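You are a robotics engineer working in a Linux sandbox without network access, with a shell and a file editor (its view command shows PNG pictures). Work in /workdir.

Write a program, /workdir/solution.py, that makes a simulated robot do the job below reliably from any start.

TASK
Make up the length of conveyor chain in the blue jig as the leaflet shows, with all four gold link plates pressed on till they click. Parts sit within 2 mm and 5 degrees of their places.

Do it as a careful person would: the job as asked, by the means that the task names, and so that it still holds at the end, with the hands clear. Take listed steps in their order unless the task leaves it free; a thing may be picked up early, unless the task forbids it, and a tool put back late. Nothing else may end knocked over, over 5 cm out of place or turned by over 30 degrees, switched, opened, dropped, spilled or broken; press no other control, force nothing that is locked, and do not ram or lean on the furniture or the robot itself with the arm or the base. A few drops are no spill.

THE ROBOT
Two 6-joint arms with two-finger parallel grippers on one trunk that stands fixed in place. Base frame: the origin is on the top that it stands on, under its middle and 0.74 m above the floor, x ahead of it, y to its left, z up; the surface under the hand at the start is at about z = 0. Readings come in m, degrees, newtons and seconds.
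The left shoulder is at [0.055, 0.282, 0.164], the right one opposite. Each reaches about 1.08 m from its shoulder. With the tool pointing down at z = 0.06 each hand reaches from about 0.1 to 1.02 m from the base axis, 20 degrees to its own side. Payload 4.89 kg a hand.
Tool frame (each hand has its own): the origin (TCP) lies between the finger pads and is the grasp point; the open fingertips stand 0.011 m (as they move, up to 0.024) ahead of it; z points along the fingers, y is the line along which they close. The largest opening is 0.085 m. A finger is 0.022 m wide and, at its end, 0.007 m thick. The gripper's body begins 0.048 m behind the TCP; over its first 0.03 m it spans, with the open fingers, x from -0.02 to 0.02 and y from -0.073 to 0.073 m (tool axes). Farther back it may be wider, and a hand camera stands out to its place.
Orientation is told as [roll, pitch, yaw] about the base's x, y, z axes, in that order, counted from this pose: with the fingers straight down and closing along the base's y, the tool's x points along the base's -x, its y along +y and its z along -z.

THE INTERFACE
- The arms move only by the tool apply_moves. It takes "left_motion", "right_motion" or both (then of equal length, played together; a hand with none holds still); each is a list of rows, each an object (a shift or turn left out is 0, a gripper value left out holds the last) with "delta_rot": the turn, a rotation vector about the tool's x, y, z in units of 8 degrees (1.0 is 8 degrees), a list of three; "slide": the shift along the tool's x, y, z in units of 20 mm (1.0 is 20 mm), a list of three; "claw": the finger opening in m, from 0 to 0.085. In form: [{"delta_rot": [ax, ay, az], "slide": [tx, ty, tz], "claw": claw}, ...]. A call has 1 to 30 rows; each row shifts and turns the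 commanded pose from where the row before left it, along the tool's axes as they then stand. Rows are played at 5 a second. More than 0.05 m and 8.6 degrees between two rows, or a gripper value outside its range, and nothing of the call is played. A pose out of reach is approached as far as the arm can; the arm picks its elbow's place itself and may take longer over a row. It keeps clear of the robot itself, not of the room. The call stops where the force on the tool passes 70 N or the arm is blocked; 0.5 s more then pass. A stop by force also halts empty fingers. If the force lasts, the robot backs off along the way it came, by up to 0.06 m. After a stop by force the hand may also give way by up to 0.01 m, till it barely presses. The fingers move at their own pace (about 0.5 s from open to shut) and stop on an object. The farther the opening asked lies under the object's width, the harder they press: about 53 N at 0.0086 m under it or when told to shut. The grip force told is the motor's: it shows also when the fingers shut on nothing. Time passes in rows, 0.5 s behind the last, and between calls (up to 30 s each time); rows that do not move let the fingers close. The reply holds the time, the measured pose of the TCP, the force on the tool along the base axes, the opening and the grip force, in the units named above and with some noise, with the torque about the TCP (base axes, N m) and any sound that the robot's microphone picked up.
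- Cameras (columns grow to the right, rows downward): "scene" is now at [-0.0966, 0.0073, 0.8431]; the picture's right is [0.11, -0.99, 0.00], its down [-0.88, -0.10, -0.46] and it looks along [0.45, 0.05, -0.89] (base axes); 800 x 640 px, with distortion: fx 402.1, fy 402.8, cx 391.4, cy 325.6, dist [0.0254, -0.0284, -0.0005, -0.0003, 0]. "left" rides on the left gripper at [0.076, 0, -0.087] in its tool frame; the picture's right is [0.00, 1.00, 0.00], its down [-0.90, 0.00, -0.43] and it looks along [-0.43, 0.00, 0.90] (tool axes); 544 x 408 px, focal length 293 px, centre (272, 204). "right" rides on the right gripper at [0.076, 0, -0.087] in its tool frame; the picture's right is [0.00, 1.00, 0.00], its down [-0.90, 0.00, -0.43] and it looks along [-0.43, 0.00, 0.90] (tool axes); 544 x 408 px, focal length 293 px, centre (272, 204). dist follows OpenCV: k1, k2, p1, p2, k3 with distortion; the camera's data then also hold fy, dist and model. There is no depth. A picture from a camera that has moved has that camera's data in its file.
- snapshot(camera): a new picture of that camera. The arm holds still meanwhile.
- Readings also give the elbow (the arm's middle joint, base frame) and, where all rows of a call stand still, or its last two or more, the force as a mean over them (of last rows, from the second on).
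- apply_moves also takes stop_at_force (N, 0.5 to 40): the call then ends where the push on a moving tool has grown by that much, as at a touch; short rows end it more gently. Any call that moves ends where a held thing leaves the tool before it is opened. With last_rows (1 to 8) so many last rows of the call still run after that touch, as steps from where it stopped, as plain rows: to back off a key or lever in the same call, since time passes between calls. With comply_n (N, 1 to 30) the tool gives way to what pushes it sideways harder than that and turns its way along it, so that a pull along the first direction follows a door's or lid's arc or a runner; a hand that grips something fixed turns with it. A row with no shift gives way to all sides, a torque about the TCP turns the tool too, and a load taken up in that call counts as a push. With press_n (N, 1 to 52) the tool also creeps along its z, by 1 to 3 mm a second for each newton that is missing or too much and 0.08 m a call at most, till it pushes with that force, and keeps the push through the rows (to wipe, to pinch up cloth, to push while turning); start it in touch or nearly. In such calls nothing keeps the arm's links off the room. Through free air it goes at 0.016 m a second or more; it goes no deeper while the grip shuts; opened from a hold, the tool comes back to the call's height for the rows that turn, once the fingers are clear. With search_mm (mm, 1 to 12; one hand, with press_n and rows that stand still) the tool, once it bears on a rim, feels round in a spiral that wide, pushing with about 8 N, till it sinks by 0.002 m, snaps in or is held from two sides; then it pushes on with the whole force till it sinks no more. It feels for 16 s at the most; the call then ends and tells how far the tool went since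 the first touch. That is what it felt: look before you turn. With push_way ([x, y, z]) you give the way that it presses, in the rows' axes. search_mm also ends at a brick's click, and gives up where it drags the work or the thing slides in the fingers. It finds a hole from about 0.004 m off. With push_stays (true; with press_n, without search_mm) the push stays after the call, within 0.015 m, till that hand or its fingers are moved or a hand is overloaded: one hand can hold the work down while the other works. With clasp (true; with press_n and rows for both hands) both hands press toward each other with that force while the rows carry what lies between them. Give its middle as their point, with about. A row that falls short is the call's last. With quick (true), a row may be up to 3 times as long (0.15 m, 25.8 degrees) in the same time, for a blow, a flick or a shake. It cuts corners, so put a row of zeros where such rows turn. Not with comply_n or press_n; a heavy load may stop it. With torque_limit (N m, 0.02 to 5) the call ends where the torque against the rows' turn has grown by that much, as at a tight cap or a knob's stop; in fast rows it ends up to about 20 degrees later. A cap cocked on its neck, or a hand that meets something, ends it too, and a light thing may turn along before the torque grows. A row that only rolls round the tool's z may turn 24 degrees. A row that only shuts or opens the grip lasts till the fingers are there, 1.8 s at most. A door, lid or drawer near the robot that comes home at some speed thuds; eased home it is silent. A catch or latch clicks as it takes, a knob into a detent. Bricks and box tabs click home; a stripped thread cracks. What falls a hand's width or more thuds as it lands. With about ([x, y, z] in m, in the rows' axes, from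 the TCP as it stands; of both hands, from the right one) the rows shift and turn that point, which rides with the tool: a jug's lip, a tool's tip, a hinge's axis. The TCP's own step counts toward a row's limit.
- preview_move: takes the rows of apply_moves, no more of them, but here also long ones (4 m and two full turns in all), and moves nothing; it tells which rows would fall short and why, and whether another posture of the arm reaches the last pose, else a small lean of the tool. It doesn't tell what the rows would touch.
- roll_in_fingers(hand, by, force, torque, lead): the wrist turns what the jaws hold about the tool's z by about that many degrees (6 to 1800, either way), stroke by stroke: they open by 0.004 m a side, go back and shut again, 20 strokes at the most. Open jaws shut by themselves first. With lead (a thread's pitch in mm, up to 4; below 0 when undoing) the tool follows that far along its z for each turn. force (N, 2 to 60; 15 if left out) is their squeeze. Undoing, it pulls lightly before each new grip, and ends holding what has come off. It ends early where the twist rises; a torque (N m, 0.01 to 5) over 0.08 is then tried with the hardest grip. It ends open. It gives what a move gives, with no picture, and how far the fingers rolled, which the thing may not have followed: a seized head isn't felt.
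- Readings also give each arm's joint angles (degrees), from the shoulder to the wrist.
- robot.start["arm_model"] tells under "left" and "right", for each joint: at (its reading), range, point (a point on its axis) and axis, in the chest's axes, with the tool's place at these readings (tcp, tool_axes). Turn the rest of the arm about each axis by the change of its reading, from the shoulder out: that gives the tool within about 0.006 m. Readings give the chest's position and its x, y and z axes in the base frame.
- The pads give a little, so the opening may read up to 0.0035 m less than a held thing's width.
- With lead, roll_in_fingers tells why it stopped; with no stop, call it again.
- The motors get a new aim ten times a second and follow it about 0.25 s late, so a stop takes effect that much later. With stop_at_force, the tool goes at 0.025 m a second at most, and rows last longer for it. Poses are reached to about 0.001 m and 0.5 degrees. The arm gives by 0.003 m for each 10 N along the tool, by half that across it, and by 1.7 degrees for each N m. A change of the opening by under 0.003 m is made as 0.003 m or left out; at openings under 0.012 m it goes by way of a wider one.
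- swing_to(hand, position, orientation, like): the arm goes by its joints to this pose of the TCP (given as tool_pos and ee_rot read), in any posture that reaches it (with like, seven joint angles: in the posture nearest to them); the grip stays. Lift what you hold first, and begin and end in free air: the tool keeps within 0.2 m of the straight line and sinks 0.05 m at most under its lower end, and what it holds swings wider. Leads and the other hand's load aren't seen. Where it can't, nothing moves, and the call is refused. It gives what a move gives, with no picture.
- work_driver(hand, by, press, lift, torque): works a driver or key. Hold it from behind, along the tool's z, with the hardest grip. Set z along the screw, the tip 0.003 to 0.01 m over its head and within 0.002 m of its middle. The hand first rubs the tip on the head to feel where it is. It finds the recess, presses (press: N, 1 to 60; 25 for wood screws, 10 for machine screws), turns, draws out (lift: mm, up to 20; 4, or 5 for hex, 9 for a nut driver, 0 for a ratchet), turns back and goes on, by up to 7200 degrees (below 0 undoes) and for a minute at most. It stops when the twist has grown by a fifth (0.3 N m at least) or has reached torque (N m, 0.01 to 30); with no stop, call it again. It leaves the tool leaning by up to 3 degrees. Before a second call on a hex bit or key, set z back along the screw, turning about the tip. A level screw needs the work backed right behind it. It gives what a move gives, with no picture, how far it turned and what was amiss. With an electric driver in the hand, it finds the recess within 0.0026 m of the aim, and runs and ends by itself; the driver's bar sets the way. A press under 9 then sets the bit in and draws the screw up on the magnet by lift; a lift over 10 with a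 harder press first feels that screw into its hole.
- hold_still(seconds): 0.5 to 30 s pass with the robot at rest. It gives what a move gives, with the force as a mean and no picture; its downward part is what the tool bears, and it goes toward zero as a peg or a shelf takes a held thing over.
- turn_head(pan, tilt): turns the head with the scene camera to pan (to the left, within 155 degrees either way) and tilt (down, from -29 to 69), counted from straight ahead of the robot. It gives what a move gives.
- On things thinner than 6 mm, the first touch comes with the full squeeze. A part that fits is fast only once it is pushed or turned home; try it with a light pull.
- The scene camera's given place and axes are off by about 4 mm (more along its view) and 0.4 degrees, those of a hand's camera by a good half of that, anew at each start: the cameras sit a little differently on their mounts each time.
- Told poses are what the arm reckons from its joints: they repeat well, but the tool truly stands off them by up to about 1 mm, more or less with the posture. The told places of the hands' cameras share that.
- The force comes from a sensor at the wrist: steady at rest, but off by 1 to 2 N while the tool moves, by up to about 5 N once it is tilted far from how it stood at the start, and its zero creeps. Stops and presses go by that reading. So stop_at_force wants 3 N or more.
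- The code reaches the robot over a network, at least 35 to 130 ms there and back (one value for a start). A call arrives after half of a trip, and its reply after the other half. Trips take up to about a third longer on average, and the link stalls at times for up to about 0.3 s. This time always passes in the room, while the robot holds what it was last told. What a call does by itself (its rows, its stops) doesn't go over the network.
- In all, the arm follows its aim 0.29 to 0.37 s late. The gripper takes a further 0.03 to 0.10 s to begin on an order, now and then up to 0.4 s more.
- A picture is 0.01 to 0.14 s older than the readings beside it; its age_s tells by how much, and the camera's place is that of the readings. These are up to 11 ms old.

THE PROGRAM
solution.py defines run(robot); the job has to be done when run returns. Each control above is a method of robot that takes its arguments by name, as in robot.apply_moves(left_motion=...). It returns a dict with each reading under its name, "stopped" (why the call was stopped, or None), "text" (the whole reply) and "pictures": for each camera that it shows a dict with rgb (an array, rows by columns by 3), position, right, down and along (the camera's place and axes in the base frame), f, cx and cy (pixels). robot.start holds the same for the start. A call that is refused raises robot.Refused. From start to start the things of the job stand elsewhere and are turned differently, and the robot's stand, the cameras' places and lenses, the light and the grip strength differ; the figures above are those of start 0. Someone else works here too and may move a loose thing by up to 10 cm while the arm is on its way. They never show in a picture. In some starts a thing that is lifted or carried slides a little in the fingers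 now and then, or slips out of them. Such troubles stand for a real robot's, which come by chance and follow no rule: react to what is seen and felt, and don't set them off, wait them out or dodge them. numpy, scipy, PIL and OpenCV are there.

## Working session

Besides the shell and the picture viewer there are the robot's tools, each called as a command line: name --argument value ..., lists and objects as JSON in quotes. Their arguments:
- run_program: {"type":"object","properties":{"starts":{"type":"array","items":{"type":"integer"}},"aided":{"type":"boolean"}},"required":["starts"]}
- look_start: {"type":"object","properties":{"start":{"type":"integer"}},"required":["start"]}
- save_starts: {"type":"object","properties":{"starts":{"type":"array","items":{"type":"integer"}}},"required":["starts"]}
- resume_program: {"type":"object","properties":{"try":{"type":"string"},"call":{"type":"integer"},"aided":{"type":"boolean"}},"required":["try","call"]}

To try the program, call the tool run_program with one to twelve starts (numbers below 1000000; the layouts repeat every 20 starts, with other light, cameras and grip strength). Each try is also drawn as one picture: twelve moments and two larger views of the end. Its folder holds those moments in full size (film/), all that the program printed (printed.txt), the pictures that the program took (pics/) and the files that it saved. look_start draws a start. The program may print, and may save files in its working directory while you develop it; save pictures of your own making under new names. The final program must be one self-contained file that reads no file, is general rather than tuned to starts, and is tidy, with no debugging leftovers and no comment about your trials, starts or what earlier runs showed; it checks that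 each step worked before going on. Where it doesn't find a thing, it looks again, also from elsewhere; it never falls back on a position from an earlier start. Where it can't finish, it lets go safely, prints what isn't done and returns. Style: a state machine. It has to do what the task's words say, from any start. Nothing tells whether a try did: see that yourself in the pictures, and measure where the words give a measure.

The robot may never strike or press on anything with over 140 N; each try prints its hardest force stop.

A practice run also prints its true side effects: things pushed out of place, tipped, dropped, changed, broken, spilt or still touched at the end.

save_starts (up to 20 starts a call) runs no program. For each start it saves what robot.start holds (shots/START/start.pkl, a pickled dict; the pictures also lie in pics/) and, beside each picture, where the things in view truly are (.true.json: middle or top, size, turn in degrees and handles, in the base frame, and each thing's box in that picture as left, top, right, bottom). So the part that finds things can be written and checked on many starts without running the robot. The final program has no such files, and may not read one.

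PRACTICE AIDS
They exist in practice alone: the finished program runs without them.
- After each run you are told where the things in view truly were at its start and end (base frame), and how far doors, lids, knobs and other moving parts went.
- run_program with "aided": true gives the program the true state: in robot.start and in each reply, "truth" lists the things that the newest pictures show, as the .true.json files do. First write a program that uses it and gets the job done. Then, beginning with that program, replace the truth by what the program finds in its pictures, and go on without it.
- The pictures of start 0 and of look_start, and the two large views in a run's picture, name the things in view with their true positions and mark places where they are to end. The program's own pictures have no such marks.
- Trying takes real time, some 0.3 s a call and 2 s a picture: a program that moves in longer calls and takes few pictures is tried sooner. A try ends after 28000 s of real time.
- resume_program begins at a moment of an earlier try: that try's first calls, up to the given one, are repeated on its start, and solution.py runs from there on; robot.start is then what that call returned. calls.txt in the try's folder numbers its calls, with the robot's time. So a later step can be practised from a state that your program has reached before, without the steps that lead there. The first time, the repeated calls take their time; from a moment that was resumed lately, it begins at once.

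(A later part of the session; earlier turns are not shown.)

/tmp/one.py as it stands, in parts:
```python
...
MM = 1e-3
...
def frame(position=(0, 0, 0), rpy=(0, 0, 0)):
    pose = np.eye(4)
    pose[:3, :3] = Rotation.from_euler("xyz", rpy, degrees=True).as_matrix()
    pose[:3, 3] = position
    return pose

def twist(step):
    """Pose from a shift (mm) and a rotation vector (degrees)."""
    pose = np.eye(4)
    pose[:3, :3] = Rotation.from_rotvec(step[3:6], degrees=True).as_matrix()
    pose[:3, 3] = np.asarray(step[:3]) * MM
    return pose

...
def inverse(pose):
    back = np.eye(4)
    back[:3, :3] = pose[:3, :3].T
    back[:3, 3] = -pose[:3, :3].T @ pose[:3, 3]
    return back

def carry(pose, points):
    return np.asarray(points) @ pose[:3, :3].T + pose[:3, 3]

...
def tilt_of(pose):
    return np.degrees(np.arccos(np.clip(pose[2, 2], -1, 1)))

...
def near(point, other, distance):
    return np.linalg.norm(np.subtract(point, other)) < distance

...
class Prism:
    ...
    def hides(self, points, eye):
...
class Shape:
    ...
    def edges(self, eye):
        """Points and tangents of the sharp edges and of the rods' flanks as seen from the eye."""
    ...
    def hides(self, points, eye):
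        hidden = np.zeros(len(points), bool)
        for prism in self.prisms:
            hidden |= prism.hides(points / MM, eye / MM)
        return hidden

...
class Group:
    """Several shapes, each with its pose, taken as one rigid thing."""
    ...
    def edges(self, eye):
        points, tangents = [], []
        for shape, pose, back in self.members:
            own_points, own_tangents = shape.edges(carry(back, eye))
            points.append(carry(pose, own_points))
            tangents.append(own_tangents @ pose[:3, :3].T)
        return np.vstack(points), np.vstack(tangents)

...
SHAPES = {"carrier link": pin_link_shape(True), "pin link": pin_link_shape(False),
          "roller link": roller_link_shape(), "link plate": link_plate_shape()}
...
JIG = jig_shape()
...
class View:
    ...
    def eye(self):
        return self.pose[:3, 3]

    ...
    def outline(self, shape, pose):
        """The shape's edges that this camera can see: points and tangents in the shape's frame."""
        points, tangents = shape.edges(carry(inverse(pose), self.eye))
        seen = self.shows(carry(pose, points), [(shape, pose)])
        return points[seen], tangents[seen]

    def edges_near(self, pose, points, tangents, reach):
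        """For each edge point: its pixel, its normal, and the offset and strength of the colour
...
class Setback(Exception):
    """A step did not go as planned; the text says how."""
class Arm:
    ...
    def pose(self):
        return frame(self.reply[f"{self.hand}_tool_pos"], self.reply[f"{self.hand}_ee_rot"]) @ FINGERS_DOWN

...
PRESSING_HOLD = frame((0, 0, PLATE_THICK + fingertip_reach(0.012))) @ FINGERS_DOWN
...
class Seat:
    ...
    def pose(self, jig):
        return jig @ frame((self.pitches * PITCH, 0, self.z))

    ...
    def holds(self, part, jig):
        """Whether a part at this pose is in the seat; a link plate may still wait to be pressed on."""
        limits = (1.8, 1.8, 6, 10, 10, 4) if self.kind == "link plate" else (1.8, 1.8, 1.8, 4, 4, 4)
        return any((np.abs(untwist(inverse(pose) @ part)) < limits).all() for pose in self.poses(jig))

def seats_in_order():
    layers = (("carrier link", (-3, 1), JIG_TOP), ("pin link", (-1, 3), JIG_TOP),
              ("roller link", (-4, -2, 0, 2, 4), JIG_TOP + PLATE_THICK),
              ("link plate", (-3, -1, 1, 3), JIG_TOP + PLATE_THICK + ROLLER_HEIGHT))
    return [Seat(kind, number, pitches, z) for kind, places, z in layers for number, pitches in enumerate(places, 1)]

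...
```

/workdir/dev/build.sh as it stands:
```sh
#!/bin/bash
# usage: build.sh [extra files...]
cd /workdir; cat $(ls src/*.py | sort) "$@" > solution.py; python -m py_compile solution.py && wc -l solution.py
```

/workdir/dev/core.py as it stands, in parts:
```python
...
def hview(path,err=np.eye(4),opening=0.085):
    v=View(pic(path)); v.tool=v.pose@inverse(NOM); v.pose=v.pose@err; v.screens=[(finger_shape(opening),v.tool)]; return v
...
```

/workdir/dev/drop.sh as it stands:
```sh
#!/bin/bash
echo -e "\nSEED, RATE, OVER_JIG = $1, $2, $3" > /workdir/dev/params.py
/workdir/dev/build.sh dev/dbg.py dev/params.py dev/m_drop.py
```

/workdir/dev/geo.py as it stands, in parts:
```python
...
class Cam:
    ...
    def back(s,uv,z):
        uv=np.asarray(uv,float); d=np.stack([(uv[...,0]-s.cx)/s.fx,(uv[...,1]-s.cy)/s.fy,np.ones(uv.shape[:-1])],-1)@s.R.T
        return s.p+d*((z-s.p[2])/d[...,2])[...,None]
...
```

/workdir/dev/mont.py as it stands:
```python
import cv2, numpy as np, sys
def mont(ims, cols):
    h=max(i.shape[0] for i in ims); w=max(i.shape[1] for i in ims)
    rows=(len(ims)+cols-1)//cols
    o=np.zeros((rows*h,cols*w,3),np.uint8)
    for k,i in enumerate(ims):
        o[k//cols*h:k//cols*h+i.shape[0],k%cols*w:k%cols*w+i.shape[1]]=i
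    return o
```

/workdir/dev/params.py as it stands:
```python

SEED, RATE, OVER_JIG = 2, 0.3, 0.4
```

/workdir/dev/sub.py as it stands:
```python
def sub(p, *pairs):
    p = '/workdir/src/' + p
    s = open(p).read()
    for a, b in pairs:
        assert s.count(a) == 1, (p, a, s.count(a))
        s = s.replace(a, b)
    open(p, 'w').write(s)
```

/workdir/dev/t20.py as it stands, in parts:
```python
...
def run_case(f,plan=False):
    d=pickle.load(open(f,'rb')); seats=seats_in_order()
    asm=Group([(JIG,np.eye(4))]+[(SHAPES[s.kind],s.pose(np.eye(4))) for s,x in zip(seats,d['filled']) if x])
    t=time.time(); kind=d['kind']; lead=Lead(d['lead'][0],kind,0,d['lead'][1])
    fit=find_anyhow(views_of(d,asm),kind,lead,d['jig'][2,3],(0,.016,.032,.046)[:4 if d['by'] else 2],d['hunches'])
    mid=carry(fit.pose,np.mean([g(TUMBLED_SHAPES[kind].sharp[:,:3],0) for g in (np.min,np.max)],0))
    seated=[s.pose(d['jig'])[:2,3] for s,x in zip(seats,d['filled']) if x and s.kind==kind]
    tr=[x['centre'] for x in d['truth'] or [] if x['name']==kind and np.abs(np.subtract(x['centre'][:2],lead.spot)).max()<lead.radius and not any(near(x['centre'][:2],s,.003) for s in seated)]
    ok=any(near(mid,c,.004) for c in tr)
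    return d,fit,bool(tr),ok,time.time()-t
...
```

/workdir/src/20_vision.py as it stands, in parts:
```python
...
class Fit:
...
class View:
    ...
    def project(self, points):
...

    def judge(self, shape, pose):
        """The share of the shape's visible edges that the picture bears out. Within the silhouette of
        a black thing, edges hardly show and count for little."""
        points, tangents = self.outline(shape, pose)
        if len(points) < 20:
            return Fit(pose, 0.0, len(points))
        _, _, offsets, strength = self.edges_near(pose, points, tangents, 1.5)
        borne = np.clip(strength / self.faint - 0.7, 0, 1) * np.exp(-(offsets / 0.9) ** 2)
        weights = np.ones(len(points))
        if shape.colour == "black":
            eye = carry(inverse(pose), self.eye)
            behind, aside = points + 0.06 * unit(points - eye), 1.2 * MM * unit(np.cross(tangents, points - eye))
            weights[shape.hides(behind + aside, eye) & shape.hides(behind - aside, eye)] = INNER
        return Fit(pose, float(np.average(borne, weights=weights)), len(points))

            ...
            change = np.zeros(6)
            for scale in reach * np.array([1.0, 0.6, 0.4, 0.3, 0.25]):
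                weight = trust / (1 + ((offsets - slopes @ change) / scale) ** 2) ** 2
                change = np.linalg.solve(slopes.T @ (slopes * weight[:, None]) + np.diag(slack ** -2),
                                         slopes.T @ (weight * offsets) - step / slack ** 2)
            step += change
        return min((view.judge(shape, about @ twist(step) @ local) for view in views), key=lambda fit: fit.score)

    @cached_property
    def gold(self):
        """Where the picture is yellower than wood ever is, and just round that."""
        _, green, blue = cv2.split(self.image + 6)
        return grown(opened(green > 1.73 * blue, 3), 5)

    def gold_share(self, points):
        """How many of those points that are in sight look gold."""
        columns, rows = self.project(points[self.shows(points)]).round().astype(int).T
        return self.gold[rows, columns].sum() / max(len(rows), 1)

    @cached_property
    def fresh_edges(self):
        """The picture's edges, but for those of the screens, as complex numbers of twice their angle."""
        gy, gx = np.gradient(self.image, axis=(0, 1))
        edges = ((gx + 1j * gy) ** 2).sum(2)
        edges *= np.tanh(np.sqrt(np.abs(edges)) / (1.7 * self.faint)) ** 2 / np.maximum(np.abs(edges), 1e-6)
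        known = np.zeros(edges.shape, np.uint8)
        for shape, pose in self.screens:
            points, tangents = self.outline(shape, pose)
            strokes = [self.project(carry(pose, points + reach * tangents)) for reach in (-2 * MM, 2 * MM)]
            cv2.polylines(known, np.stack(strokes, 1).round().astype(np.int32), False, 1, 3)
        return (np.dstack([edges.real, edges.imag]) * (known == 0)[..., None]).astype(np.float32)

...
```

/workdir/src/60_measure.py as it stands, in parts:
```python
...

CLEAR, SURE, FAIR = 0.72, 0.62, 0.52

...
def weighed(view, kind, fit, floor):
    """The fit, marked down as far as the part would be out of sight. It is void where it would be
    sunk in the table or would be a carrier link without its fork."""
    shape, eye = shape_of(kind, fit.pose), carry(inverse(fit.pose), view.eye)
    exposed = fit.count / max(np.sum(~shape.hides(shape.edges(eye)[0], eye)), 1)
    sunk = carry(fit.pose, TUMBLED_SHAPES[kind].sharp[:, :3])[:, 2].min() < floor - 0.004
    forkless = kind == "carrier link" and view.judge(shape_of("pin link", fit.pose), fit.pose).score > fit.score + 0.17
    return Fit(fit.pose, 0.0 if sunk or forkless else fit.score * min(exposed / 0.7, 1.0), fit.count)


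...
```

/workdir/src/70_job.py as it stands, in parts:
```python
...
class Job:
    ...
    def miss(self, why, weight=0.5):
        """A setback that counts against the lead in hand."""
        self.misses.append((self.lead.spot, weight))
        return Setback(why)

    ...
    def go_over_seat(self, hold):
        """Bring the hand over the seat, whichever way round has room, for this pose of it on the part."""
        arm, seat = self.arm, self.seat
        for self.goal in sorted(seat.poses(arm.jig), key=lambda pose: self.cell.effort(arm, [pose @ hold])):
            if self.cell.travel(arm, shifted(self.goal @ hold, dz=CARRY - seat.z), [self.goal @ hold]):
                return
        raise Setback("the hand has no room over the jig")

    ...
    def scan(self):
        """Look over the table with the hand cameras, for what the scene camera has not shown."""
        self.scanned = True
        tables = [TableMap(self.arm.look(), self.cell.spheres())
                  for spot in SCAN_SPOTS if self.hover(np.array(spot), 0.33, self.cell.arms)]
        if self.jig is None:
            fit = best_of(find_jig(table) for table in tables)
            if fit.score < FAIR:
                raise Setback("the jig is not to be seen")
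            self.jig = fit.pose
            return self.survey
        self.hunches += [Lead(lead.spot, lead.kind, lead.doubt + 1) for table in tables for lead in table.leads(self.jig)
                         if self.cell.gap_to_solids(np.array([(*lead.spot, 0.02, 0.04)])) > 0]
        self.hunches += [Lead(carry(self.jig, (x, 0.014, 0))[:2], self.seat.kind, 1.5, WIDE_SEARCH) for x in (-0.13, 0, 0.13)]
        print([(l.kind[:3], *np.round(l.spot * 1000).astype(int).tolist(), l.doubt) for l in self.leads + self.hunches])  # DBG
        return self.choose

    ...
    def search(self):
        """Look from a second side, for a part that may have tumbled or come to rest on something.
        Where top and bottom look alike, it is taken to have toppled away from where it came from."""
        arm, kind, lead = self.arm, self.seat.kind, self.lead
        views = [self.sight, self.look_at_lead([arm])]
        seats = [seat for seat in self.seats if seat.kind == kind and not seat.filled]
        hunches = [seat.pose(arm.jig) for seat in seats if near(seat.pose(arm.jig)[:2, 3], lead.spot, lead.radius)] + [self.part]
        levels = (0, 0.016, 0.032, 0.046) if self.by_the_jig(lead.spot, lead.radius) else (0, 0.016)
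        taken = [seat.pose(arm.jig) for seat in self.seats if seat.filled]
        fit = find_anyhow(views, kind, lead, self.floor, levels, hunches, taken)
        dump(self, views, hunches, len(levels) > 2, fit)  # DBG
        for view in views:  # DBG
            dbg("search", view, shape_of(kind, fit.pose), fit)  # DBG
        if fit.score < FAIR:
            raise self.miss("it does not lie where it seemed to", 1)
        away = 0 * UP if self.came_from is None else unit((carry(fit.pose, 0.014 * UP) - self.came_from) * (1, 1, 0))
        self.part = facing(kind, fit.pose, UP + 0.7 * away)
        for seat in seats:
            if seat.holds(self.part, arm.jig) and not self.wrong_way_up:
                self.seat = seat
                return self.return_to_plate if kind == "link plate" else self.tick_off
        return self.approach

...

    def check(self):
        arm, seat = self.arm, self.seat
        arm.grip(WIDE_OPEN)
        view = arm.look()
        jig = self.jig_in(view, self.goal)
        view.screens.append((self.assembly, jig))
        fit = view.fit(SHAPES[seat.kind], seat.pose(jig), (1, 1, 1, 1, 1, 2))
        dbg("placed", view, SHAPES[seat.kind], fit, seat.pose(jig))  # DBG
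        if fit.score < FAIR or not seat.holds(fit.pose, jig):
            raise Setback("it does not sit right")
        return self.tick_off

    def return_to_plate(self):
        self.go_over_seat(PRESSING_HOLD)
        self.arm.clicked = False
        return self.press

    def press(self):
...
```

View /workdir/dev/a.png

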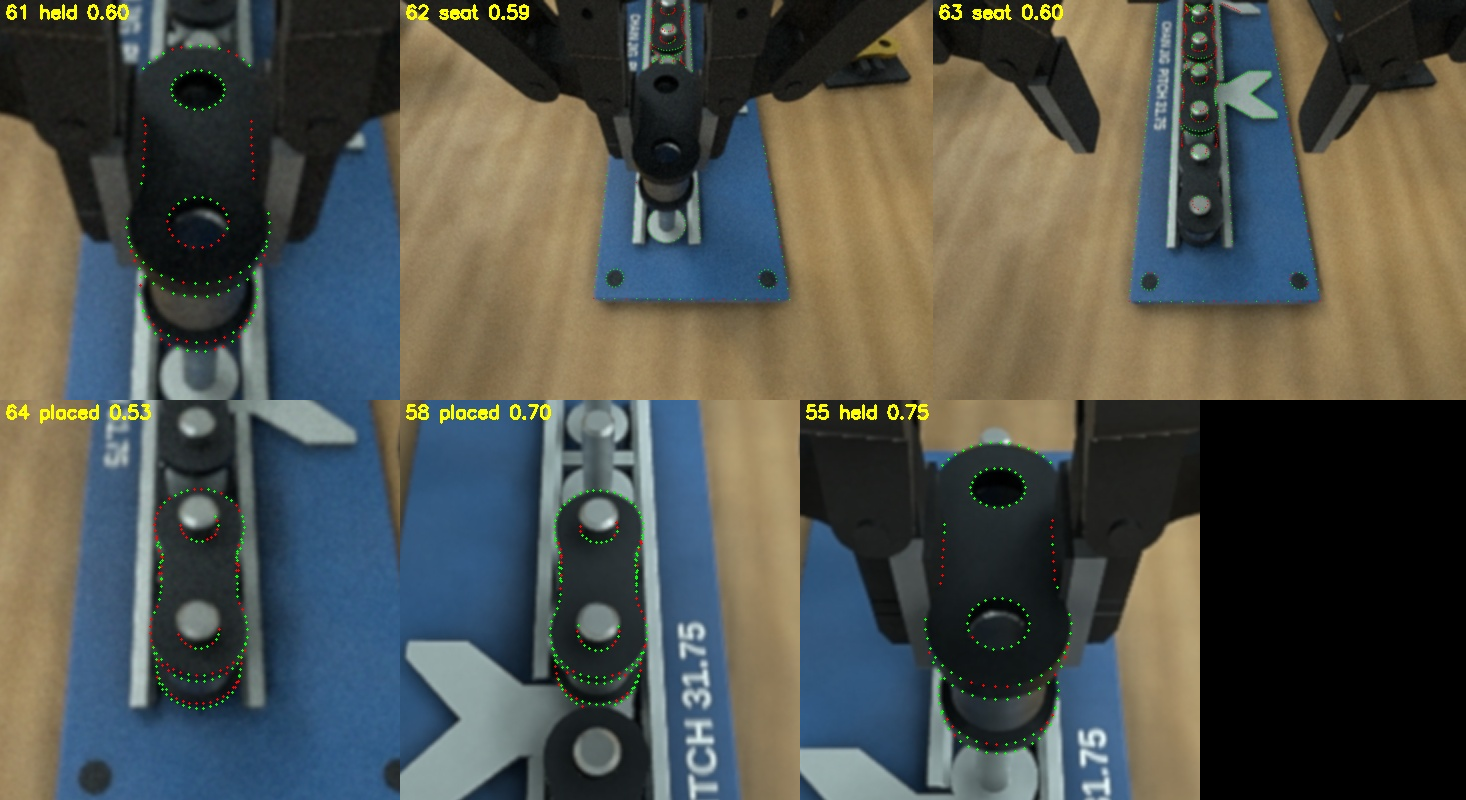

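```bash
cd /workdir; cat > dev/t22.py <<'E'
exec(open('/workdir/dev/core.py').read())
import os
def cases(d):
    L=open(d+'/log.txt').read()
    num=lambda s:[float(x) for x in re.findall(r'-?\d+\.?\d*',s)]
    cal={}
    for hand,rest in re.findall(r'calib (\w+) (.*)',L):
        n=num(rest); cal[hand]=(twist(np.array(n[:6])),frame(np.array(n[6:9])*MM,(0,0,n[9])))
    seats=seats_in_order(); done=0
    for f in sorted(glob.glob(d+'/pics/*.png')):
        hand=f[:-4].split('_')[-1]
        if hand not in cal: continue
        v=hview(f,cal[hand][0]); jig=cal[hand][1]
        if done<9 and near(v.tool[:2,3],seats[done].pose(jig)[:2,3],.004) and abs(v.tool[2,3]-.097)<.003 and tilt_of(v.tool)>175:
            done+=1
            yield v,jig,done,seats,f
if __name__=='__main__':
  for run in sys.argv[1:]:
    for d in sorted(glob.glob(f'runs/{run}*')):
        full,empty=[],[]
        for v,jig,done,seats,f in cases(d):
            if done<4: continue
            asm=Group([(JIG,np.eye(4))]+[(SHAPES[s.kind],s.pose(np.eye(4))) for s in seats[:done]])
            jig=v.fit(asm,jig,(1.5,1.5,.7,.3,.3,.3),frame(seats[done-1].pose(jig)[:3,3]),(3,2,1.5,1.5)).pose
            for k in range(max(4,done-1),9):
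                s=seats[k]
                if not near(s.pose(jig)[:2,3],v.tool[:2,3],.07): continue
                asm=Group([(JIG,np.eye(4))]+[(SHAPES[x.kind],x.pose(np.eye(4))) for x in seats[:done] if x is not s])
                v.screens.append((asm,jig))
                fit=v.fit(SHAPES[s.kind],s.pose(jig),(1,1,1,1,1,2)); v.screens.pop()
                if fit.count>120: (full if k<done else empty).append(fit.score*(1 if s.holds(fit.pose,jig) else -1))
        print(d[5:],'full',np.array(full),'empty',np.array(empty),flush=True)
E
python dev/t22.py 025 026 038
```

```text
025_start11 full [] empty []
025_start12 full [0.55 0.66 0.67] empty [0.28 0.23 0.48]
025_start6 full [] empty []
025_start7 full [0.66 0.61 0.64 0.65 0.66] empty [0.3  0.21]
025_start8 full [0.72 0.7  0.7  0.72 0.62] empty [0.25 0.22 0.52 0.5 ]
025_start9 full [0.74 0.69 0.68 0.66 0.65] empty [0.25 0.22]
026_start13 full [0.73] empty [0.35 0.34]
026_start15 full [0.7  0.62 0.6  0.57 0.55] empty [0.24 0.28 0.46 0.5  0.5 ]
026_start16 full [] empty [0.24 0.18]
026_start17 full [] empty [0.24 0.31]
026_start18 full [0.67] empty [0.3  0.23 0.5 ]
026_start19 full [0.72 0.76 0.67 0.72 0.72] empty [0.28 0.26 0.57 0.51 0.55 0.42]
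026_start21 full [] empty [0.26 0.26]
026_start22 full [0.65 0.67 0.69 0.65 0.64] empty [0.27 0.3  0.44]
026_start23 full [0.69 0.69 0.72 0.71 0.76] empty [0.34 0.32 0.5  0.53 0.37]
026_start25 full [0.75 0.71] empty [0.31 0.28 0.48 0.44]
026_start40 full [0.7  0.66] empty [0.25 0.27]
038_start103 full [0.76 0.72 0.75 0.7  0.54] empty [0.31 0.29 0.53 0.52 0.4 ]
038_start104 full [] empty []
```

```bash
cd /workdir; cat > dev/t23.py <<'E'
exec(open('/workdir/dev/t22.py').read().split("if __name__")[0].replace("<.003 and","<.012 and").replace(",.004)",",.006)"))
def through(v,asm,jig,shape,pose):
    P,T=v.outline(asm,jig); back=inverse(pose)
    h=shape.hides(carry(back@jig,P),carry(back,v.eye))
    if h.sum()<8: return 0,h.sum()
    _,_,o,s=v.edges_near(jig,P[h],T[h],1.5)
    return (np.clip(s/v.faint-.7,0,1)*np.exp(-(o/.9)**2)).mean(),h.sum()
R={True:[],False:[]}
for run in sys.argv[1:]:
    for d in sorted(glob.glob(f'runs/{run}*')):
        for v,jig,done,seats,f in cases(d):
            asm=Group([(JIG,np.eye(4))]+[(SHAPES[s.kind],s.pose(np.eye(4))) for s in seats[:done]])
            jig=v.fit(asm,jig,(1.5,1.5,.7,.3,.3,.3),frame(seats[done-1].pose(jig)[:3,3]),(3,2,1.5,1.5)).pose
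            for k in range(done-1,9):
                s=seats[k]
                if not near(s.pose(jig)[:2,3],v.tool[:2,3],.07) or k>=4>done: continue
                asm=Group([(JIG,np.eye(4))]+[(SHAPES[x.kind],x.pose(np.eye(4))) for x in seats[:done] if x is not s])
                v.screens.append((asm,jig))
                fit=v.fit(SHAPES[s.kind],s.pose(jig),(1,1,1,1,1,2)); 
                t,n=through(v,asm,jig,SHAPES[s.kind],fit.pose); v.screens.pop()
                if fit.count>90: R[k<done].append((k,fit.score,t,n,fit.count))
for full in (True,False):
    a=np.array(R[full])
    for name,m in (('pin',a[:,0]<4),('roller',a[:,0]>=4)):
        if m.any(): print(full,name,m.sum(),'score',np.percentile(a[m,1],[0,5,50,95,100]),'through',np.percentile(a[m,2],[0,5,50,95,100]),'n',np.percentile(a[m,3],[0,50,100]))
a=np.array(R[False]); print(a[a[:,1]>.47])
a=np.array(R[True]); print(a[a[:,1]<.6])
E
python dev/t23.py 025 026 038
```

```text
True pin 76 score [0.1  0.17 0.26 0.39 0.43] through [0.   0.   0.   0.82 0.98] n [ 2.  3. 16.]
True roller 75 score [0.19 0.21 0.27 0.32 0.37] through [0.12 0.18 0.29 0.46 0.53] n [ 56. 101. 122.]
False pin 57 score [0.27 0.29 0.4  0.51 0.54] through [0.   0.   0.   0.92 0.98] n [ 4.  6. 10.]
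False roller 99 score [0.07 0.09 0.25 0.45 0.56] through [0.02 0.04 0.6  0.79 0.84] n [ 58.  93. 125.]
[[  2.     0.54   0.     6.   130.  ]
 [  3.     0.49   0.     6.   127.  ]
 [  8.     0.49   0.07  97.   155.  ]
 [  2.     0.48   0.     6.   136.  ]
 [  2.     0.5    0.     4.   129.  ]
 [  2.     0.5    0.     6.   136.  ]
 [  3.     0.48   0.     6.   136.  ]
 [  3.     0.48   0.     6.   130.  ]
 [  8.     0.56   0.55 111.    98.  ]
 [  2.     0.53   0.     6.   131.  ]
 [  3.     0.51   0.     6.   129.  ]
 [  2.     0.51   0.     6.   138.  ]
 [  2.     0.52   0.     6.   137.  ]]
[[  0.     0.31   0.     3.   205.  ]
 [  1.     0.24   0.     3.   206.  ]
 [  2.     0.38   0.     3.   125.  ]
 [  3.     0.1    0.08  16.   142.  ]
 [  0.     0.26   0.     2.   204.  ]
 [  1.     0.18   0.     3.   202.  ]
 [  2.     0.28   0.     3.   136.  ]
 [  3.     0.4    0.     3.   136.  ]
 [  4.     0.22   0.39  61.   173.  ]
 [  5.     0.27   0.32 103.   165.  ]
 [  6.     0.24   0.17 116.   173.  ]
 [  7.     0.24   0.16  99.   173.  ]
 [  8.     0.31   0.2   96.   173.  ]
 [  0.     0.22   0.     4.   211.  ]
 [  1.     0.21   0.     2.   206.  ]
 [  2.     0.27   0.     4.   138.  ]
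 [  3.     0.26   0.     3.   131.  ]
 [  4.     0.29   0.53  61.   171.  ]
 [  5.     0.32   0.29 113.   176.  ]
 [  6.     0.24   0.29 116.   173.  ]
 [  7.     0.25   0.12  98.   163.  ]
 [  0.     0.19   0.     3.   208.  ]
 [  1.     0.23   0.     3.   206.  ]
 [  2.     0.35   0.     3.   137.  ]
 [  3.     0.32   0.     4.   133.  ]
 [  4.     0.23   0.44  62.   174.  ]
 [  5.     0.22   0.23 109.   174.  ]
 [  6.     0.25   0.26 114.   174.  ]
 [  7.     0.24   0.25 110.   175.  ]
 [  8.     0.26   0.38  62.   167.  ]
 [  0.     0.18   0.98  10.   212.  ]
 [  1.     0.22   0.     3.   209.  ]
 [  2.     0.33   0.     2.   130.  ]
 [  3.     0.28   0.     3.   134.  ]
 [  4.     0.27   0.36  76.   171.  ]
 [  5.     0.22   0.27 102.   170.  ]
 [  6.     0.32   0.34 122.   171.  ]
 [  7.     0.28   0.29 114.   173.  ]
 [  8.     0.29   0.5   62.   166.  ]
 [  0.     0.22   0.     4.   210.  ]
 [  1.     0.32   0.     3.   201.  ]
 [  2.     0.4    0.     2.   127.  ]
 [  3.     0.33   0.     4.   136.  ]
 [  4.     0.3    0.52  59.   173.  ]
 [  5.     0.3    0.21 111.   173.  ]
 [  6.     0.22   0.24 119.   177.  ]
 [  7.     0.27   0.32 113.   177.  ]
 [  8.     0.29   0.22 107.   172.  ]
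 [  0.     0.27   0.     3.   204.  ]
 [  1.     0.27   0.     3.   209.  ]
 [  2.     0.38   0.     4.   133.  ]
 [  3.     0.36   0.     3.   127.  ]
 [  4.     0.26   0.43  61.   174.  ]
 [  5.     0.27   0.24 107.   175.  ]
 [  6.     0.24   0.29 113.   174.  ]
 [  7.     0.27   0.29 100.   175.  ]
 [  8.     0.29   0.24  99.   172.  ]
 [  0.     0.2    0.     2.   204.  ]
 [  1.     0.21   0.     3.   211.  ]
 [  2.     0.28   0.     3.   128.  ]
 [  3.     0.31   0.     3.   136.  ]
 [  4.     0.3    0.32  78.   173.  ]
 [  5.     0.27   0.26 102.   168.  ]
 [  6.     0.27   0.29  96.   167.  ]
 [  7.     0.2    0.16 111.   175.  ]
 [  8.     0.22   0.37  60.   166.  ]
 [  0.     0.15   0.     4.   211.  ]
 [  1.     0.18   0.     4.   204.  ]
 [  2.     0.28   0.     3.   134.  ]
 [  3.     0.23   0.     3.   133.  ]
 [  0.     0.18   0.98  10.   213.  ]
 [  1.     0.17   0.     4.   211.  ]
 [  2.     0.25   0.     3.   131.  ]
 [  3.     0.38   0.     3.   138.  ]
 [  4.     0.3    0.48  56.   172.  ]
 [  5.     0.27   0.3  109.   175.  ]
 [  6.     0.26   0.27 116.   174.  ]
 [  7.     0.29   0.27 113.   176.  ]
 [  8.     0.37   0.29 102.   172.  ]
 [  0.     0.17   0.97  12.   213.  ]
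 [  1.     0.2    0.     2.   202.  ]
 [  2.     0.24   0.     3.   138.  ]
 [  3.     0.23   0.     3.   132.  ]
 [  4.     0.27   0.26  74.   171.  ]
 [  0.     0.21   0.     2.   202.  ]
 [  1.     0.18   0.     3.   202.  ]
 [  2.     0.33   0.     3.   133.  ]
 [  3.     0.36   0.     3.   130.  ]
 [  4.     0.3    0.31  80.   175.  ]
 [  5.     0.25   0.32 101.   168.  ]
 [  6.     0.27   0.28  95.   168.  ]
 [  7.     0.29   0.32  95.   165.  ]
 [  8.     0.29   0.34  61.   165.  ]
 [  0.     0.17   0.7   11.   212.  ]
 [  1.     0.29   0.     2.   205.  ]
 [  2.     0.21   0.     3.   130.  ]
 [  3.     0.23   0.     3.   129.  ]
 [  4.     0.2    0.38  59.   173.  ]
 [  5.     0.23   0.2  109.   176.  ]
 [  6.     0.22   0.2  116.   175.  ]
 [  7.     0.24   0.21 108.   176.  ]
 [  8.     0.23   0.19 106.   169.  ]
 [  0.     0.2    0.9   10.   213.  ]
 [  1.     0.22   0.     3.   208.  ]
 [  2.     0.4    0.     3.   130.  ]
 [  3.     0.25   0.     3.   138.  ]
 [  4.     0.24   0.25  77.   173.  ]
 [  5.     0.26   0.33 107.   173.  ]
 [  6.     0.21   0.29 116.   175.  ]
 [  7.     0.23   0.23 104.   175.  ]
 [  8.     0.25   0.38  60.   167.  ]
 [  0.     0.27   0.     2.   202.  ]
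 [  1.     0.21   0.     3.   209.  ]
 [  2.     0.36   0.     3.   130.  ]
 [  3.     0.33   0.     4.   135.  ]
 [  4.     0.22   0.26  61.   174.  ]
 [  5.     0.24   0.2   99.   166.  ]
 [  6.     0.26   0.35  90.   164.  ]
 [  7.     0.29   0.32 101.   168.  ]
 [  8.     0.36   0.29 101.   169.  ]
 [  0.     0.21   0.79  11.   213.  ]
 [  1.     0.17   0.     4.   209.  ]
 [  2.     0.31   0.     3.   136.  ]
 [  3.     0.43   0.     4.   132.  ]
 [  4.     0.28   0.35  77.   175.  ]
 [  5.     0.27   0.38  99.   167.  ]
 [  6.     0.26   0.21 109.   174.  ]
 [  7.     0.23   0.2  111.   174.  ]
 [  8.     0.28   0.44  60.   165.  ]
 [  0.     0.27   0.     2.   203.  ]
 [  1.     0.28   0.     2.   203.  ]
 [  2.     0.33   0.     3.   131.  ]
 [  3.     0.34   0.     3.   135.  ]
 [  4.     0.2    0.25  60.   173.  ]
 [  5.     0.3    0.35 108.   174.  ]
 [  6.     0.3    0.34 118.   175.  ]
 [  7.     0.24   0.26 109.   174.  ]
 [  8.     0.27   0.34 102.   170.  ]
 [  0.     0.31   0.     2.   203.  ]
 [  1.     0.14   0.     3.   203.  ]
 [  2.     0.38   0.     3.   126.  ]
 [  3.     0.32   0.     3.   131.  ]
 [  4.     0.27   0.43  60.   173.  ]
 [  5.     0.26   0.31  98.   163.  ]
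 [  6.     0.33   0.32  91.   168.  ]
 [  7.     0.28   0.26  96.   168.  ]
 [  8.     0.19   0.21 105.   173.  ]
 [  0.     0.21   0.     3.   209.  ]
 [  1.     0.21   0.     3.   203.  ]
 [  2.     0.3    0.     3.   130.  ]
 [  3.     0.16   0.14  15.   143.  ]]
```

```bash
cd /workdir; python - <<'E'
s=open('dev/t22.py').read()
s=s.replace("seats=seats_in_order(); done=0","seats=seats_in_order(); done=0; last=None")
s=s.replace("""        if done<9 and near(v.tool[:2,3],seats[done].pose(jig)[:2,3],.004) and abs(v.tool[2,3]-.097)<.003 and tilt_of(v.tool)>175:
""","""        here=done<9 and near(v.tool[:2,3],seats[done].pose(jig)[:2,3],.012); second=here and last==done; last=done if here else None
        if second:
""")
open('dev/t22.py','w').write(s)
s=open('dev/t23.py').read()
s=s.replace('''.replace("<.003 and","<.012 and").replace(",.004)",",.006)")''','').replace("print(a[a[:,1]>.47])","print(a[(a[:,1]>.47)&(a[:,0]>3)][:25].T)").replace("print(a[a[:,1]<.6])","print(a[a[:,1]<.6][:15].T)")
open('dev/t23.py','w').write(s)
E
python dev/t23.py 025 026 038
```

```text
True pin 76 score [0.71 0.74 0.87 0.92 0.94] through [0. 0. 0. 0. 0.] n [0. 4. 4.]
True roller 95 score [0.51 0.55 0.67 0.75 0.81] through [0.03 0.08 0.14 0.18 0.21] n [ 57. 101. 122.]
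False pin 57 score [0.3  0.33 0.39 0.49 0.51] through [0.   0.   0.   0.94 0.98] n [5. 6. 8.]
False roller 112 score [0.18 0.23 0.36 0.52 0.57] through [0.41 0.61 0.77 0.88 0.9 ] n [ 59.  90. 122.]
[[  6.     7.     5.     6.     8.     6.     7.     7.     5.     6.     7.     8.     5.     5.     6.     7.     6.     7.     5.     6.     7.     5.     7.  ]
 [  0.48   0.47   0.52   0.5    0.48   0.5    0.5    0.49   0.49   0.47   0.51   0.5    0.5    0.57   0.51   0.55   0.5    0.53   0.48   0.53   0.52   0.5    0.52]
 [  0.77   0.76   0.86   0.85   0.6    0.79   0.63   0.63   0.75   0.73   0.68   0.75   0.84   0.86   0.89   0.79   0.85   0.87   0.78   0.81   0.78   0.83   0.7 ]
 [113.    91.   120.   114.    89.   113.   122.   122.    89.    94.    89.    87.   120.   121.   112.   121.   112.   119.   122.   112.   120.    88.   121.  ]
 [149.   110.   152.   156.   105.   146.   149.   149.   109.   115.   108.   103.   154.   155.   154.   154.   149.   148.   155.   152.   154.   110.   153.  ]]
[[  4.     6.     7.     8.     4.     5.     4.     5.     6.     7.     8.     8.  ]
 [  0.55   0.6    0.57   0.55   0.59   0.51   0.59   0.58   0.59   0.54   0.56   0.54]
 [  0.09   0.12   0.14   0.09   0.03   0.1    0.15   0.11   0.11   0.13   0.14   0.11]
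 [ 60.    89.   111.    60.    74.   102.    59.   108.   117.   109.   102.   101.  ]
 [175.   169.   174.   173.   107.   166.   175.   176.   174.   177.   176.   174.  ]]
```

```bash
cd /workdir/dev; python - <<'E'
from sub import sub
sub('20_vision.py',
('''    def judge(self, shape, pose):
''','''    def support(self, pose, points, tangents):
        """How well the picture bears out each of these edge points, from 0 to 1."""
        _, _, offsets, strength = self.edges_near(pose, points, tangents, 1.5)
        return np.clip(strength / self.faint - 0.7, 0, 1) * np.exp(-(offsets / 0.9) ** 2)

    def judge(self, shape, pose):
'''),
('''        _, _, offsets, strength = self.edges_near(pose, points, tangents, 1.5)
        borne = np.clip(strength / self.faint - 0.7, 0, 1) * np.exp(-(offsets / 0.9) ** 2)
        weights = np.ones(len(points))
''','''        weights = np.ones(len(points))
'''),
('''float(np.average(borne, weights=weights)), len(points))''','''float(np.average(self.support(pose, points, tangents), weights=weights)), len(points))'''),
('''    @cached_property
    def fresh_edges(self):
''','''    @cached_property
    def known_edges(self):
        """The screens' visible edges: points and tangents in the base frame."""
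        return self.outline(Group(self.screens), np.eye(4))

    def sees_through(self, shape, pose):
        """Whether the picture shows known edges that the shape would hide at this pose."""
        (points, tangents), back = self.known_edges, inverse(pose)
        hidden = shape.hides(carry(back, points), carry(back, self.eye))
        return hidden.any() and self.support(np.eye(4), points[hidden], tangents[hidden]).sum() > 0.35 * hidden.sum() + 8

    @cached_property
    def fresh_edges(self):
'''),
('''        known = np.zeros(edges.shape, np.uint8)
        for shape, pose in self.screens:
            points, tangents = self.outline(shape, pose)
            strokes = [self.project(carry(pose, points + reach * tangents)) for reach in (-2 * MM, 2 * MM)]
            cv2.polylines(known, np.stack(strokes, 1).round().astype(np.int32), False, 1, 3)
''','''        points, tangents = self.known_edges
        strokes = np.stack([self.project(points + reach * tangents) for reach in (-2 * MM, 2 * MM)], 1)
        known = cv2.polylines(np.zeros(edges.shape, np.uint8), strokes.round().astype(np.int32), False, 1, 3)
'''))
sub('60_measure.py',
('CLEAR, SURE, FAIR = 0.72, 0.62, 0.52','CLEAR, SURE, FAIR, FAINT = 0.72, 0.62, 0.52, 0.42'),
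('''    """The fit, marked down as far as the part would be out of sight. It is void where it would be
    sunk in the table or would be a carrier link without its fork."""''','''    """The fit, marked down as far as the part would be out of sight. It is void where it would be
    sunk in the table, a carrier link without its fork, or a roller link that can be seen through."""'''),
('''    return Fit(fit.pose, 0.0 if sunk or forkless else''','''    hollow = kind == "roller link" and view.sees_through(shape, fit.pose)
    return Fit(fit.pose, 0.0 if sunk or forkless or hollow else'''))
sub('70_job.py',
('''                return self.return_to_plate if kind == "link plate" else self.tick_off
''','''                return self.return_to_seat
'''),
('''        if fit.score < FAIR:
            raise Setback("it is not to be made out in the fingers")''','''        if fit.score < FAINT:
            raise Setback("it is not to be made out in the fingers")'''),
('''    def check(self):
        arm, seat = self.arm, self.seat
''','''    def return_to_seat(self):
        self.go_over_seat(PRESSING_HOLD)
        self.arm.clicked = False
        return self.press if self.seat.kind == "link plate" else self.check

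    def check(self):
        """See that the part is home. Black edges show only faintly in the jig, so a roller link
        also has to hide what lies under it."""
        arm, seat, shape = self.arm, self.seat, SHAPES[self.seat.kind]
'''),
('''        fit = view.fit(SHAPES[seat.kind], seat.pose(jig), (1, 1, 1, 1, 1, 2))
''','''        fit = view.fit(shape, seat.pose(jig), (1, 1, 1, 1, 1, 2))
'''),
('''        if fit.score < FAIR or not seat.holds(fit.pose, jig):
            raise Setback("it does not sit right")
        return self.tick_off

    def return_to_plate(self):
        self.go_over_seat(PRESSING_HOLD)
        self.arm.clicked = False
        return self.press
''','''        there = fit.score > FAINT and not view.sees_through(shape, fit.pose) if shape.colour == "black" else fit.score > SURE
        if not there or not seat.holds(fit.pose, jig):
            raise self.miss("it does not sit right")
        return self.tick_off
'''))
E
cd /workdir; sed -i "s/d\['hunches'\])/d['hunches'],[s.pose(d['jig']) for s,x in zip(seats,d['filled']) if x])/" dev/t20.py
ls runs/*/s*.pkl | wc -l; timeout 570 python dev/t20.py roller runs/03[0-6]*/s*.pkl
```

```text
167
030_1/s062 there OK 0.76 was 0.76 19s | 030_15/s076 there OK 0.71 was 0.71 45s | 034_13/s054 there OK 0.84 was 0.84 6s | 034_13/s057 there OK 0.90 was 0.90 7s | 034_13/s060 there x 0.45 was 0.44 55s | 034_13/s063 there OK 0.70 was 0.70 27s | 034_13/s066 there OK 0.82 was 0.82 6s | 034_13/s069 there OK 0.76 was 0.76 10s | 034_13/s072 there OK 0.68 was 0.68 88s | 034_13/s075 there OK 0.82 was 0.82 8s | 034_13/s078 there x 0.34 was 0.46 40s | 034_13/s095 there OK 0.70 was 0.70 23s | 034_13/s105 - x 0.32 was 0.32 19s | 034_13/s108 - x 0.36 was 0.36 16s | 034_13/s111 - x 0.25 was 0.59 39s | 034_13/s114 - x 0.27 was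 0.35 36s | 034_13/s117 - x 0.40 was 0.50 36s | 034_13/s120 - x 0.29 was 0.64 41s | 034_13/s124 - x 0.12 was 0.44 37s | 
```

```bash
cd /workdir; dev/drop.sh 2 0.3 0.4
```

```text
1926 solution.py
```

run_program --starts '[2,7,13]' --aided true

```text
start 2: the program ran to its end; ended at 1599 s after 861 calls; force stops 1, the hardest at 70 N; side effects: none; picture: runs/039_start2/film.png
truly, at the start (base frame, m): roller link middle [0.524, 0.293, 0.014], turned -9.0 degrees; roller link middle [0.144, -0.082, 0.014], turned 171.0 degrees; roller link middle [0.238, 0.055, 0.014], turned 126.0 degrees; roller link middle [0.314, 0.3, 0.014], turned 158.0 degrees; roller link middle [0.488, 0.169, 0.014], turned 61.0 degrees; carrier link middle [0.375, -0.268, 0.02], turned 94.0 degrees; pin link middle [0.459, -0.299, 0.02], turned 86.0 degrees; carrier link middle [0.322, -0.401, 0.02], turned 60.0 degrees; pin link middle [0.244, -0.132, 0.02], turned 77.0 degrees; link plate middle [0.443, 0.04, 0.016], turned 2.0 degrees; link plate middle [0.445, -0.018, 0.016], turned 2.0 degrees; link plate middle [0.447, -0.076, 0.016], turned 2.0 degrees; link plate middle [0.449, -0.134, 0.016], turned 2.0 degrees; leaflet middle [0.647, -0.054, 0.133], turned -92.0 degrees; plate rest middle [0.446, -0.047, 0.007], turned -88.0 degrees
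truly, at the end (base frame, m): roller link middle [0.31, -0.187, 0.03], turned -90.0 degrees; roller link middle [0.31, 0.004, 0.03], turned -92.0 degrees; roller link middle [0.31, 0.067, 0.03], turned 89.0 degrees; roller link middle [0.31, -0.123, 0.03], turned 90.0 degrees; roller link middle [0.31, -0.06, 0.03], turned 90.0 degrees; carrier link middle [0.333, 0.036, 0.032], turned -89.0 degrees; pin link middle [0.31, -0.155, 0.032], turned 90.0 degrees; carrier link middle [0.333, -0.091, 0.032], turned -90.0 degrees; pin link middle [0.31, -0.028, 0.032], turned -90.0 degrees; link plate middle [0.31, 0.036, 0.047], turned 91.0 degrees; link plate middle [0.31, -0.028, 0.047], turned -90.0 degrees; link plate middle [0.31, -0.091, 0.047], turned 90.0 degrees; link plate middle [0.31, -0.155, 0.047], turned 90.0 degrees
carrier link 1: it is no longer where it was
carrier link 1: it does not lie where it seemed to
carrier link 1: set down, to be taken anew
pin link 1: the fingers met something on the way down
pin link 1: it does not lie where it seemed to
pin link 1: set down, to be taken anew
pin link 1: set down, to be taken anew
link plate 2: set down, to be taken anew
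link plate 3: it has not clicked
link plate 3: set down, to be taken anew
link plate 3: set down, to be taken anew
link plate 4: set down, to be taken anew
The chain is made up, with all four plates clicked on.

start 7: the program ran to its end; ended at 1842 s after 922 calls; force stops 0; side effects: none; picture: runs/039_start7/film.png
truly, at the start (base frame, m): roller link middle [0.369, 0.454, 0.014], turned -90.0 degrees; roller link middle [0.137, 0.167, 0.014], turned -9.0 degrees; roller link middle [0.357, 0.298, 0.014], turned -122.0 degrees; roller link middle [0.186, 0.245, 0.014], turned 70.0 degrees; roller link middle [0.418, 0.311, 0.014], turned -105.0 degrees; carrier link middle [0.188, -0.038, 0.02], turned 155.0 degrees; pin link middle [0.417, -0.278, 0.02], turned -161.0 degrees; carrier link middle [0.287, -0.222, 0.02], turned 155.0 degrees; pin link middle [0.416, -0.419, 0.02], turned -155.0 degrees; link plate middle [0.479, 0.199, 0.016], turned -1.0 degrees; link plate middle [0.478, 0.141, 0.016], turned -1.0 degrees; link plate middle [0.478, 0.083, 0.016], turned -1.0 degrees; link plate middle [0.477, 0.025, 0.016], turned -1.0 degrees; leaflet middle [0.646, 0.114, 0.133], turned -85.0 degrees; plate rest middle [0.478, 0.112, 0.007], turned -91.0 degrees
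truly, at the end (base frame, m): roller link middle [0.31, -0.087, 0.03], turned -90.0 degrees; roller link middle [0.31, 0.104, 0.03], turned 91.0 degrees; roller link middle [0.31, 0.167, 0.03], turned 90.0 degrees; roller link middle [0.31, 0.04, 0.03], turned 90.0 degrees; roller link middle [0.31, -0.023, 0.03], turned -90.0 degrees; carrier link middle [0.333, 0.136, 0.032], turned -90.0 degrees; pin link middle [0.31, 0.072, 0.032], turned -90.0 degrees; carrier link middle [0.333, 0.009, 0.032], turned -90.0 degrees; pin link middle [0.31, -0.056, 0.032], turned -90.0 degrees; link plate middle [0.31, -0.056, 0.047], turned 90.0 degrees; link plate middle [0.31, 0.136, 0.047], turned 90.0 degrees; link plate middle [0.31, 0.072, 0.047], turned 90.0 degrees; link plate middle [0.31, 0.009, 0.047], turned 90.0 degrees
carrier link 1: the fingers stopped short of it
carrier link 1: set down, to be taken anew
pin link 2: set down, to be taken anew
roller link 1: set down, to be taken anew
roller link 2: it does not lie where it seemed to
roller link 2: it is no longer where it was
roller link 2: it does not lie where it seemed to
roller link 2: set down, to be taken anew
roller link 2: set down, to be taken anew
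roller link 3: it does not lie where it seemed to
roller link 4: set down, to be taken anew
roller link 4: set down, to be taken anew
roller link 5: set down, to be taken anew
roller link 5: set down, to be taken anew
The chain is made up, with all four plates clicked on.

start 13: the program ran to its end; ended at 2240 s after 1116 calls; force stops 0; side effects: none; picture: runs/039_start13/film.png
truly, at the start (base frame, m): roller link middle [0.367, 0.217, 0.014], turned 112.0 degrees; roller link middle [0.359, 0.335, 0.014], turned 88.0 degrees; roller link middle [0.19, 0.295, 0.014], turned 91.0 degrees; roller link middle [0.062, 0.149, 0.014], turned -106.0 degrees; roller link middle [0.23, 0.408, 0.014], turned -132.0 degrees; carrier link middle [0.214, -0.262, 0.02], turned 171.0 degrees; pin link middle [0.385, -0.253, 0.02], turned 108.0 degrees; carrier link middle [0.543, -0.392, 0.02], turned 13.0 degrees; pin link middle [0.331, -0.409, 0.02], turned 73.0 degrees; link plate middle [0.439, 0.075, 0.016], turned -7.0 degrees; link plate middle [0.432, 0.018, 0.016], turned -7.0 degrees; link plate middle [0.425, -0.04, 0.016], turned -7.0 degrees; link plate middle [0.418, -0.098, 0.016], turned -7.0 degrees; leaflet middle [0.626, 0.054, 0.133], turned -81.0 degrees; plate rest middle [0.429, -0.011, 0.007], turned -97.0 degrees
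truly, at the end (base frame, m): roller link middle [0.26, 0.117, 0.03], turned 89.0 degrees; roller link middle [0.26, -0.074, 0.03], turned 89.0 degrees; roller link middle [0.261, -0.01, 0.03], turned 90.0 degrees; roller link middle [0.26, 0.054, 0.03], turned -89.0 degrees; roller link middle [0.26, -0.137, 0.03], turned -90.0 degrees; carrier link middle [0.283, 0.085, 0.032], turned -90.0 degrees; pin link middle [0.261, 0.022, 0.032], turned -90.0 degrees; carrier link middle [0.283, -0.042, 0.032], turned -90.0 degrees; pin link middle [0.26, -0.105, 0.032], turned 91.0 degrees; link plate middle [0.26, 0.085, 0.047], turned 90.0 degrees; link plate middle [0.29, -0.097, 0.018], turned -85.0 degrees; link plate middle [0.261, 0.022, 0.047], turned 90.0 degrees; link plate middle [0.261, -0.042, 0.047], turned 90.0 degrees
te 2: no hand has room to take it
link plate 2: no hand has room to take it
link plate 2: it does not lie where it seemed to
link plate 3: it has not clicked
link plate 3: set down, to be taken anew
link plate 3: set down, to be taken anew
link plate 4: no hand has room to take it
link plate 4: no hand has room to take it
link plate 4: it does not lie where it seemed to
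link plate 4: no hand has room to take it
link plate 4: no hand has room to take it
link plate 4: the fingers did not get hold of it
link plate 4: it does not lie where it seemed to
link plate 4: it does not lie where it seemed to
link plate 4: it does not lie where it seemed to
link plate 4: no hand has room to take it
link plate 4: no hand has room to take it
link plate 4: no hand has room to take it
link plate 4: it does not lie where it seemed to
link plate 4: it does not lie where it seemed to
Not done: link plate 4
```

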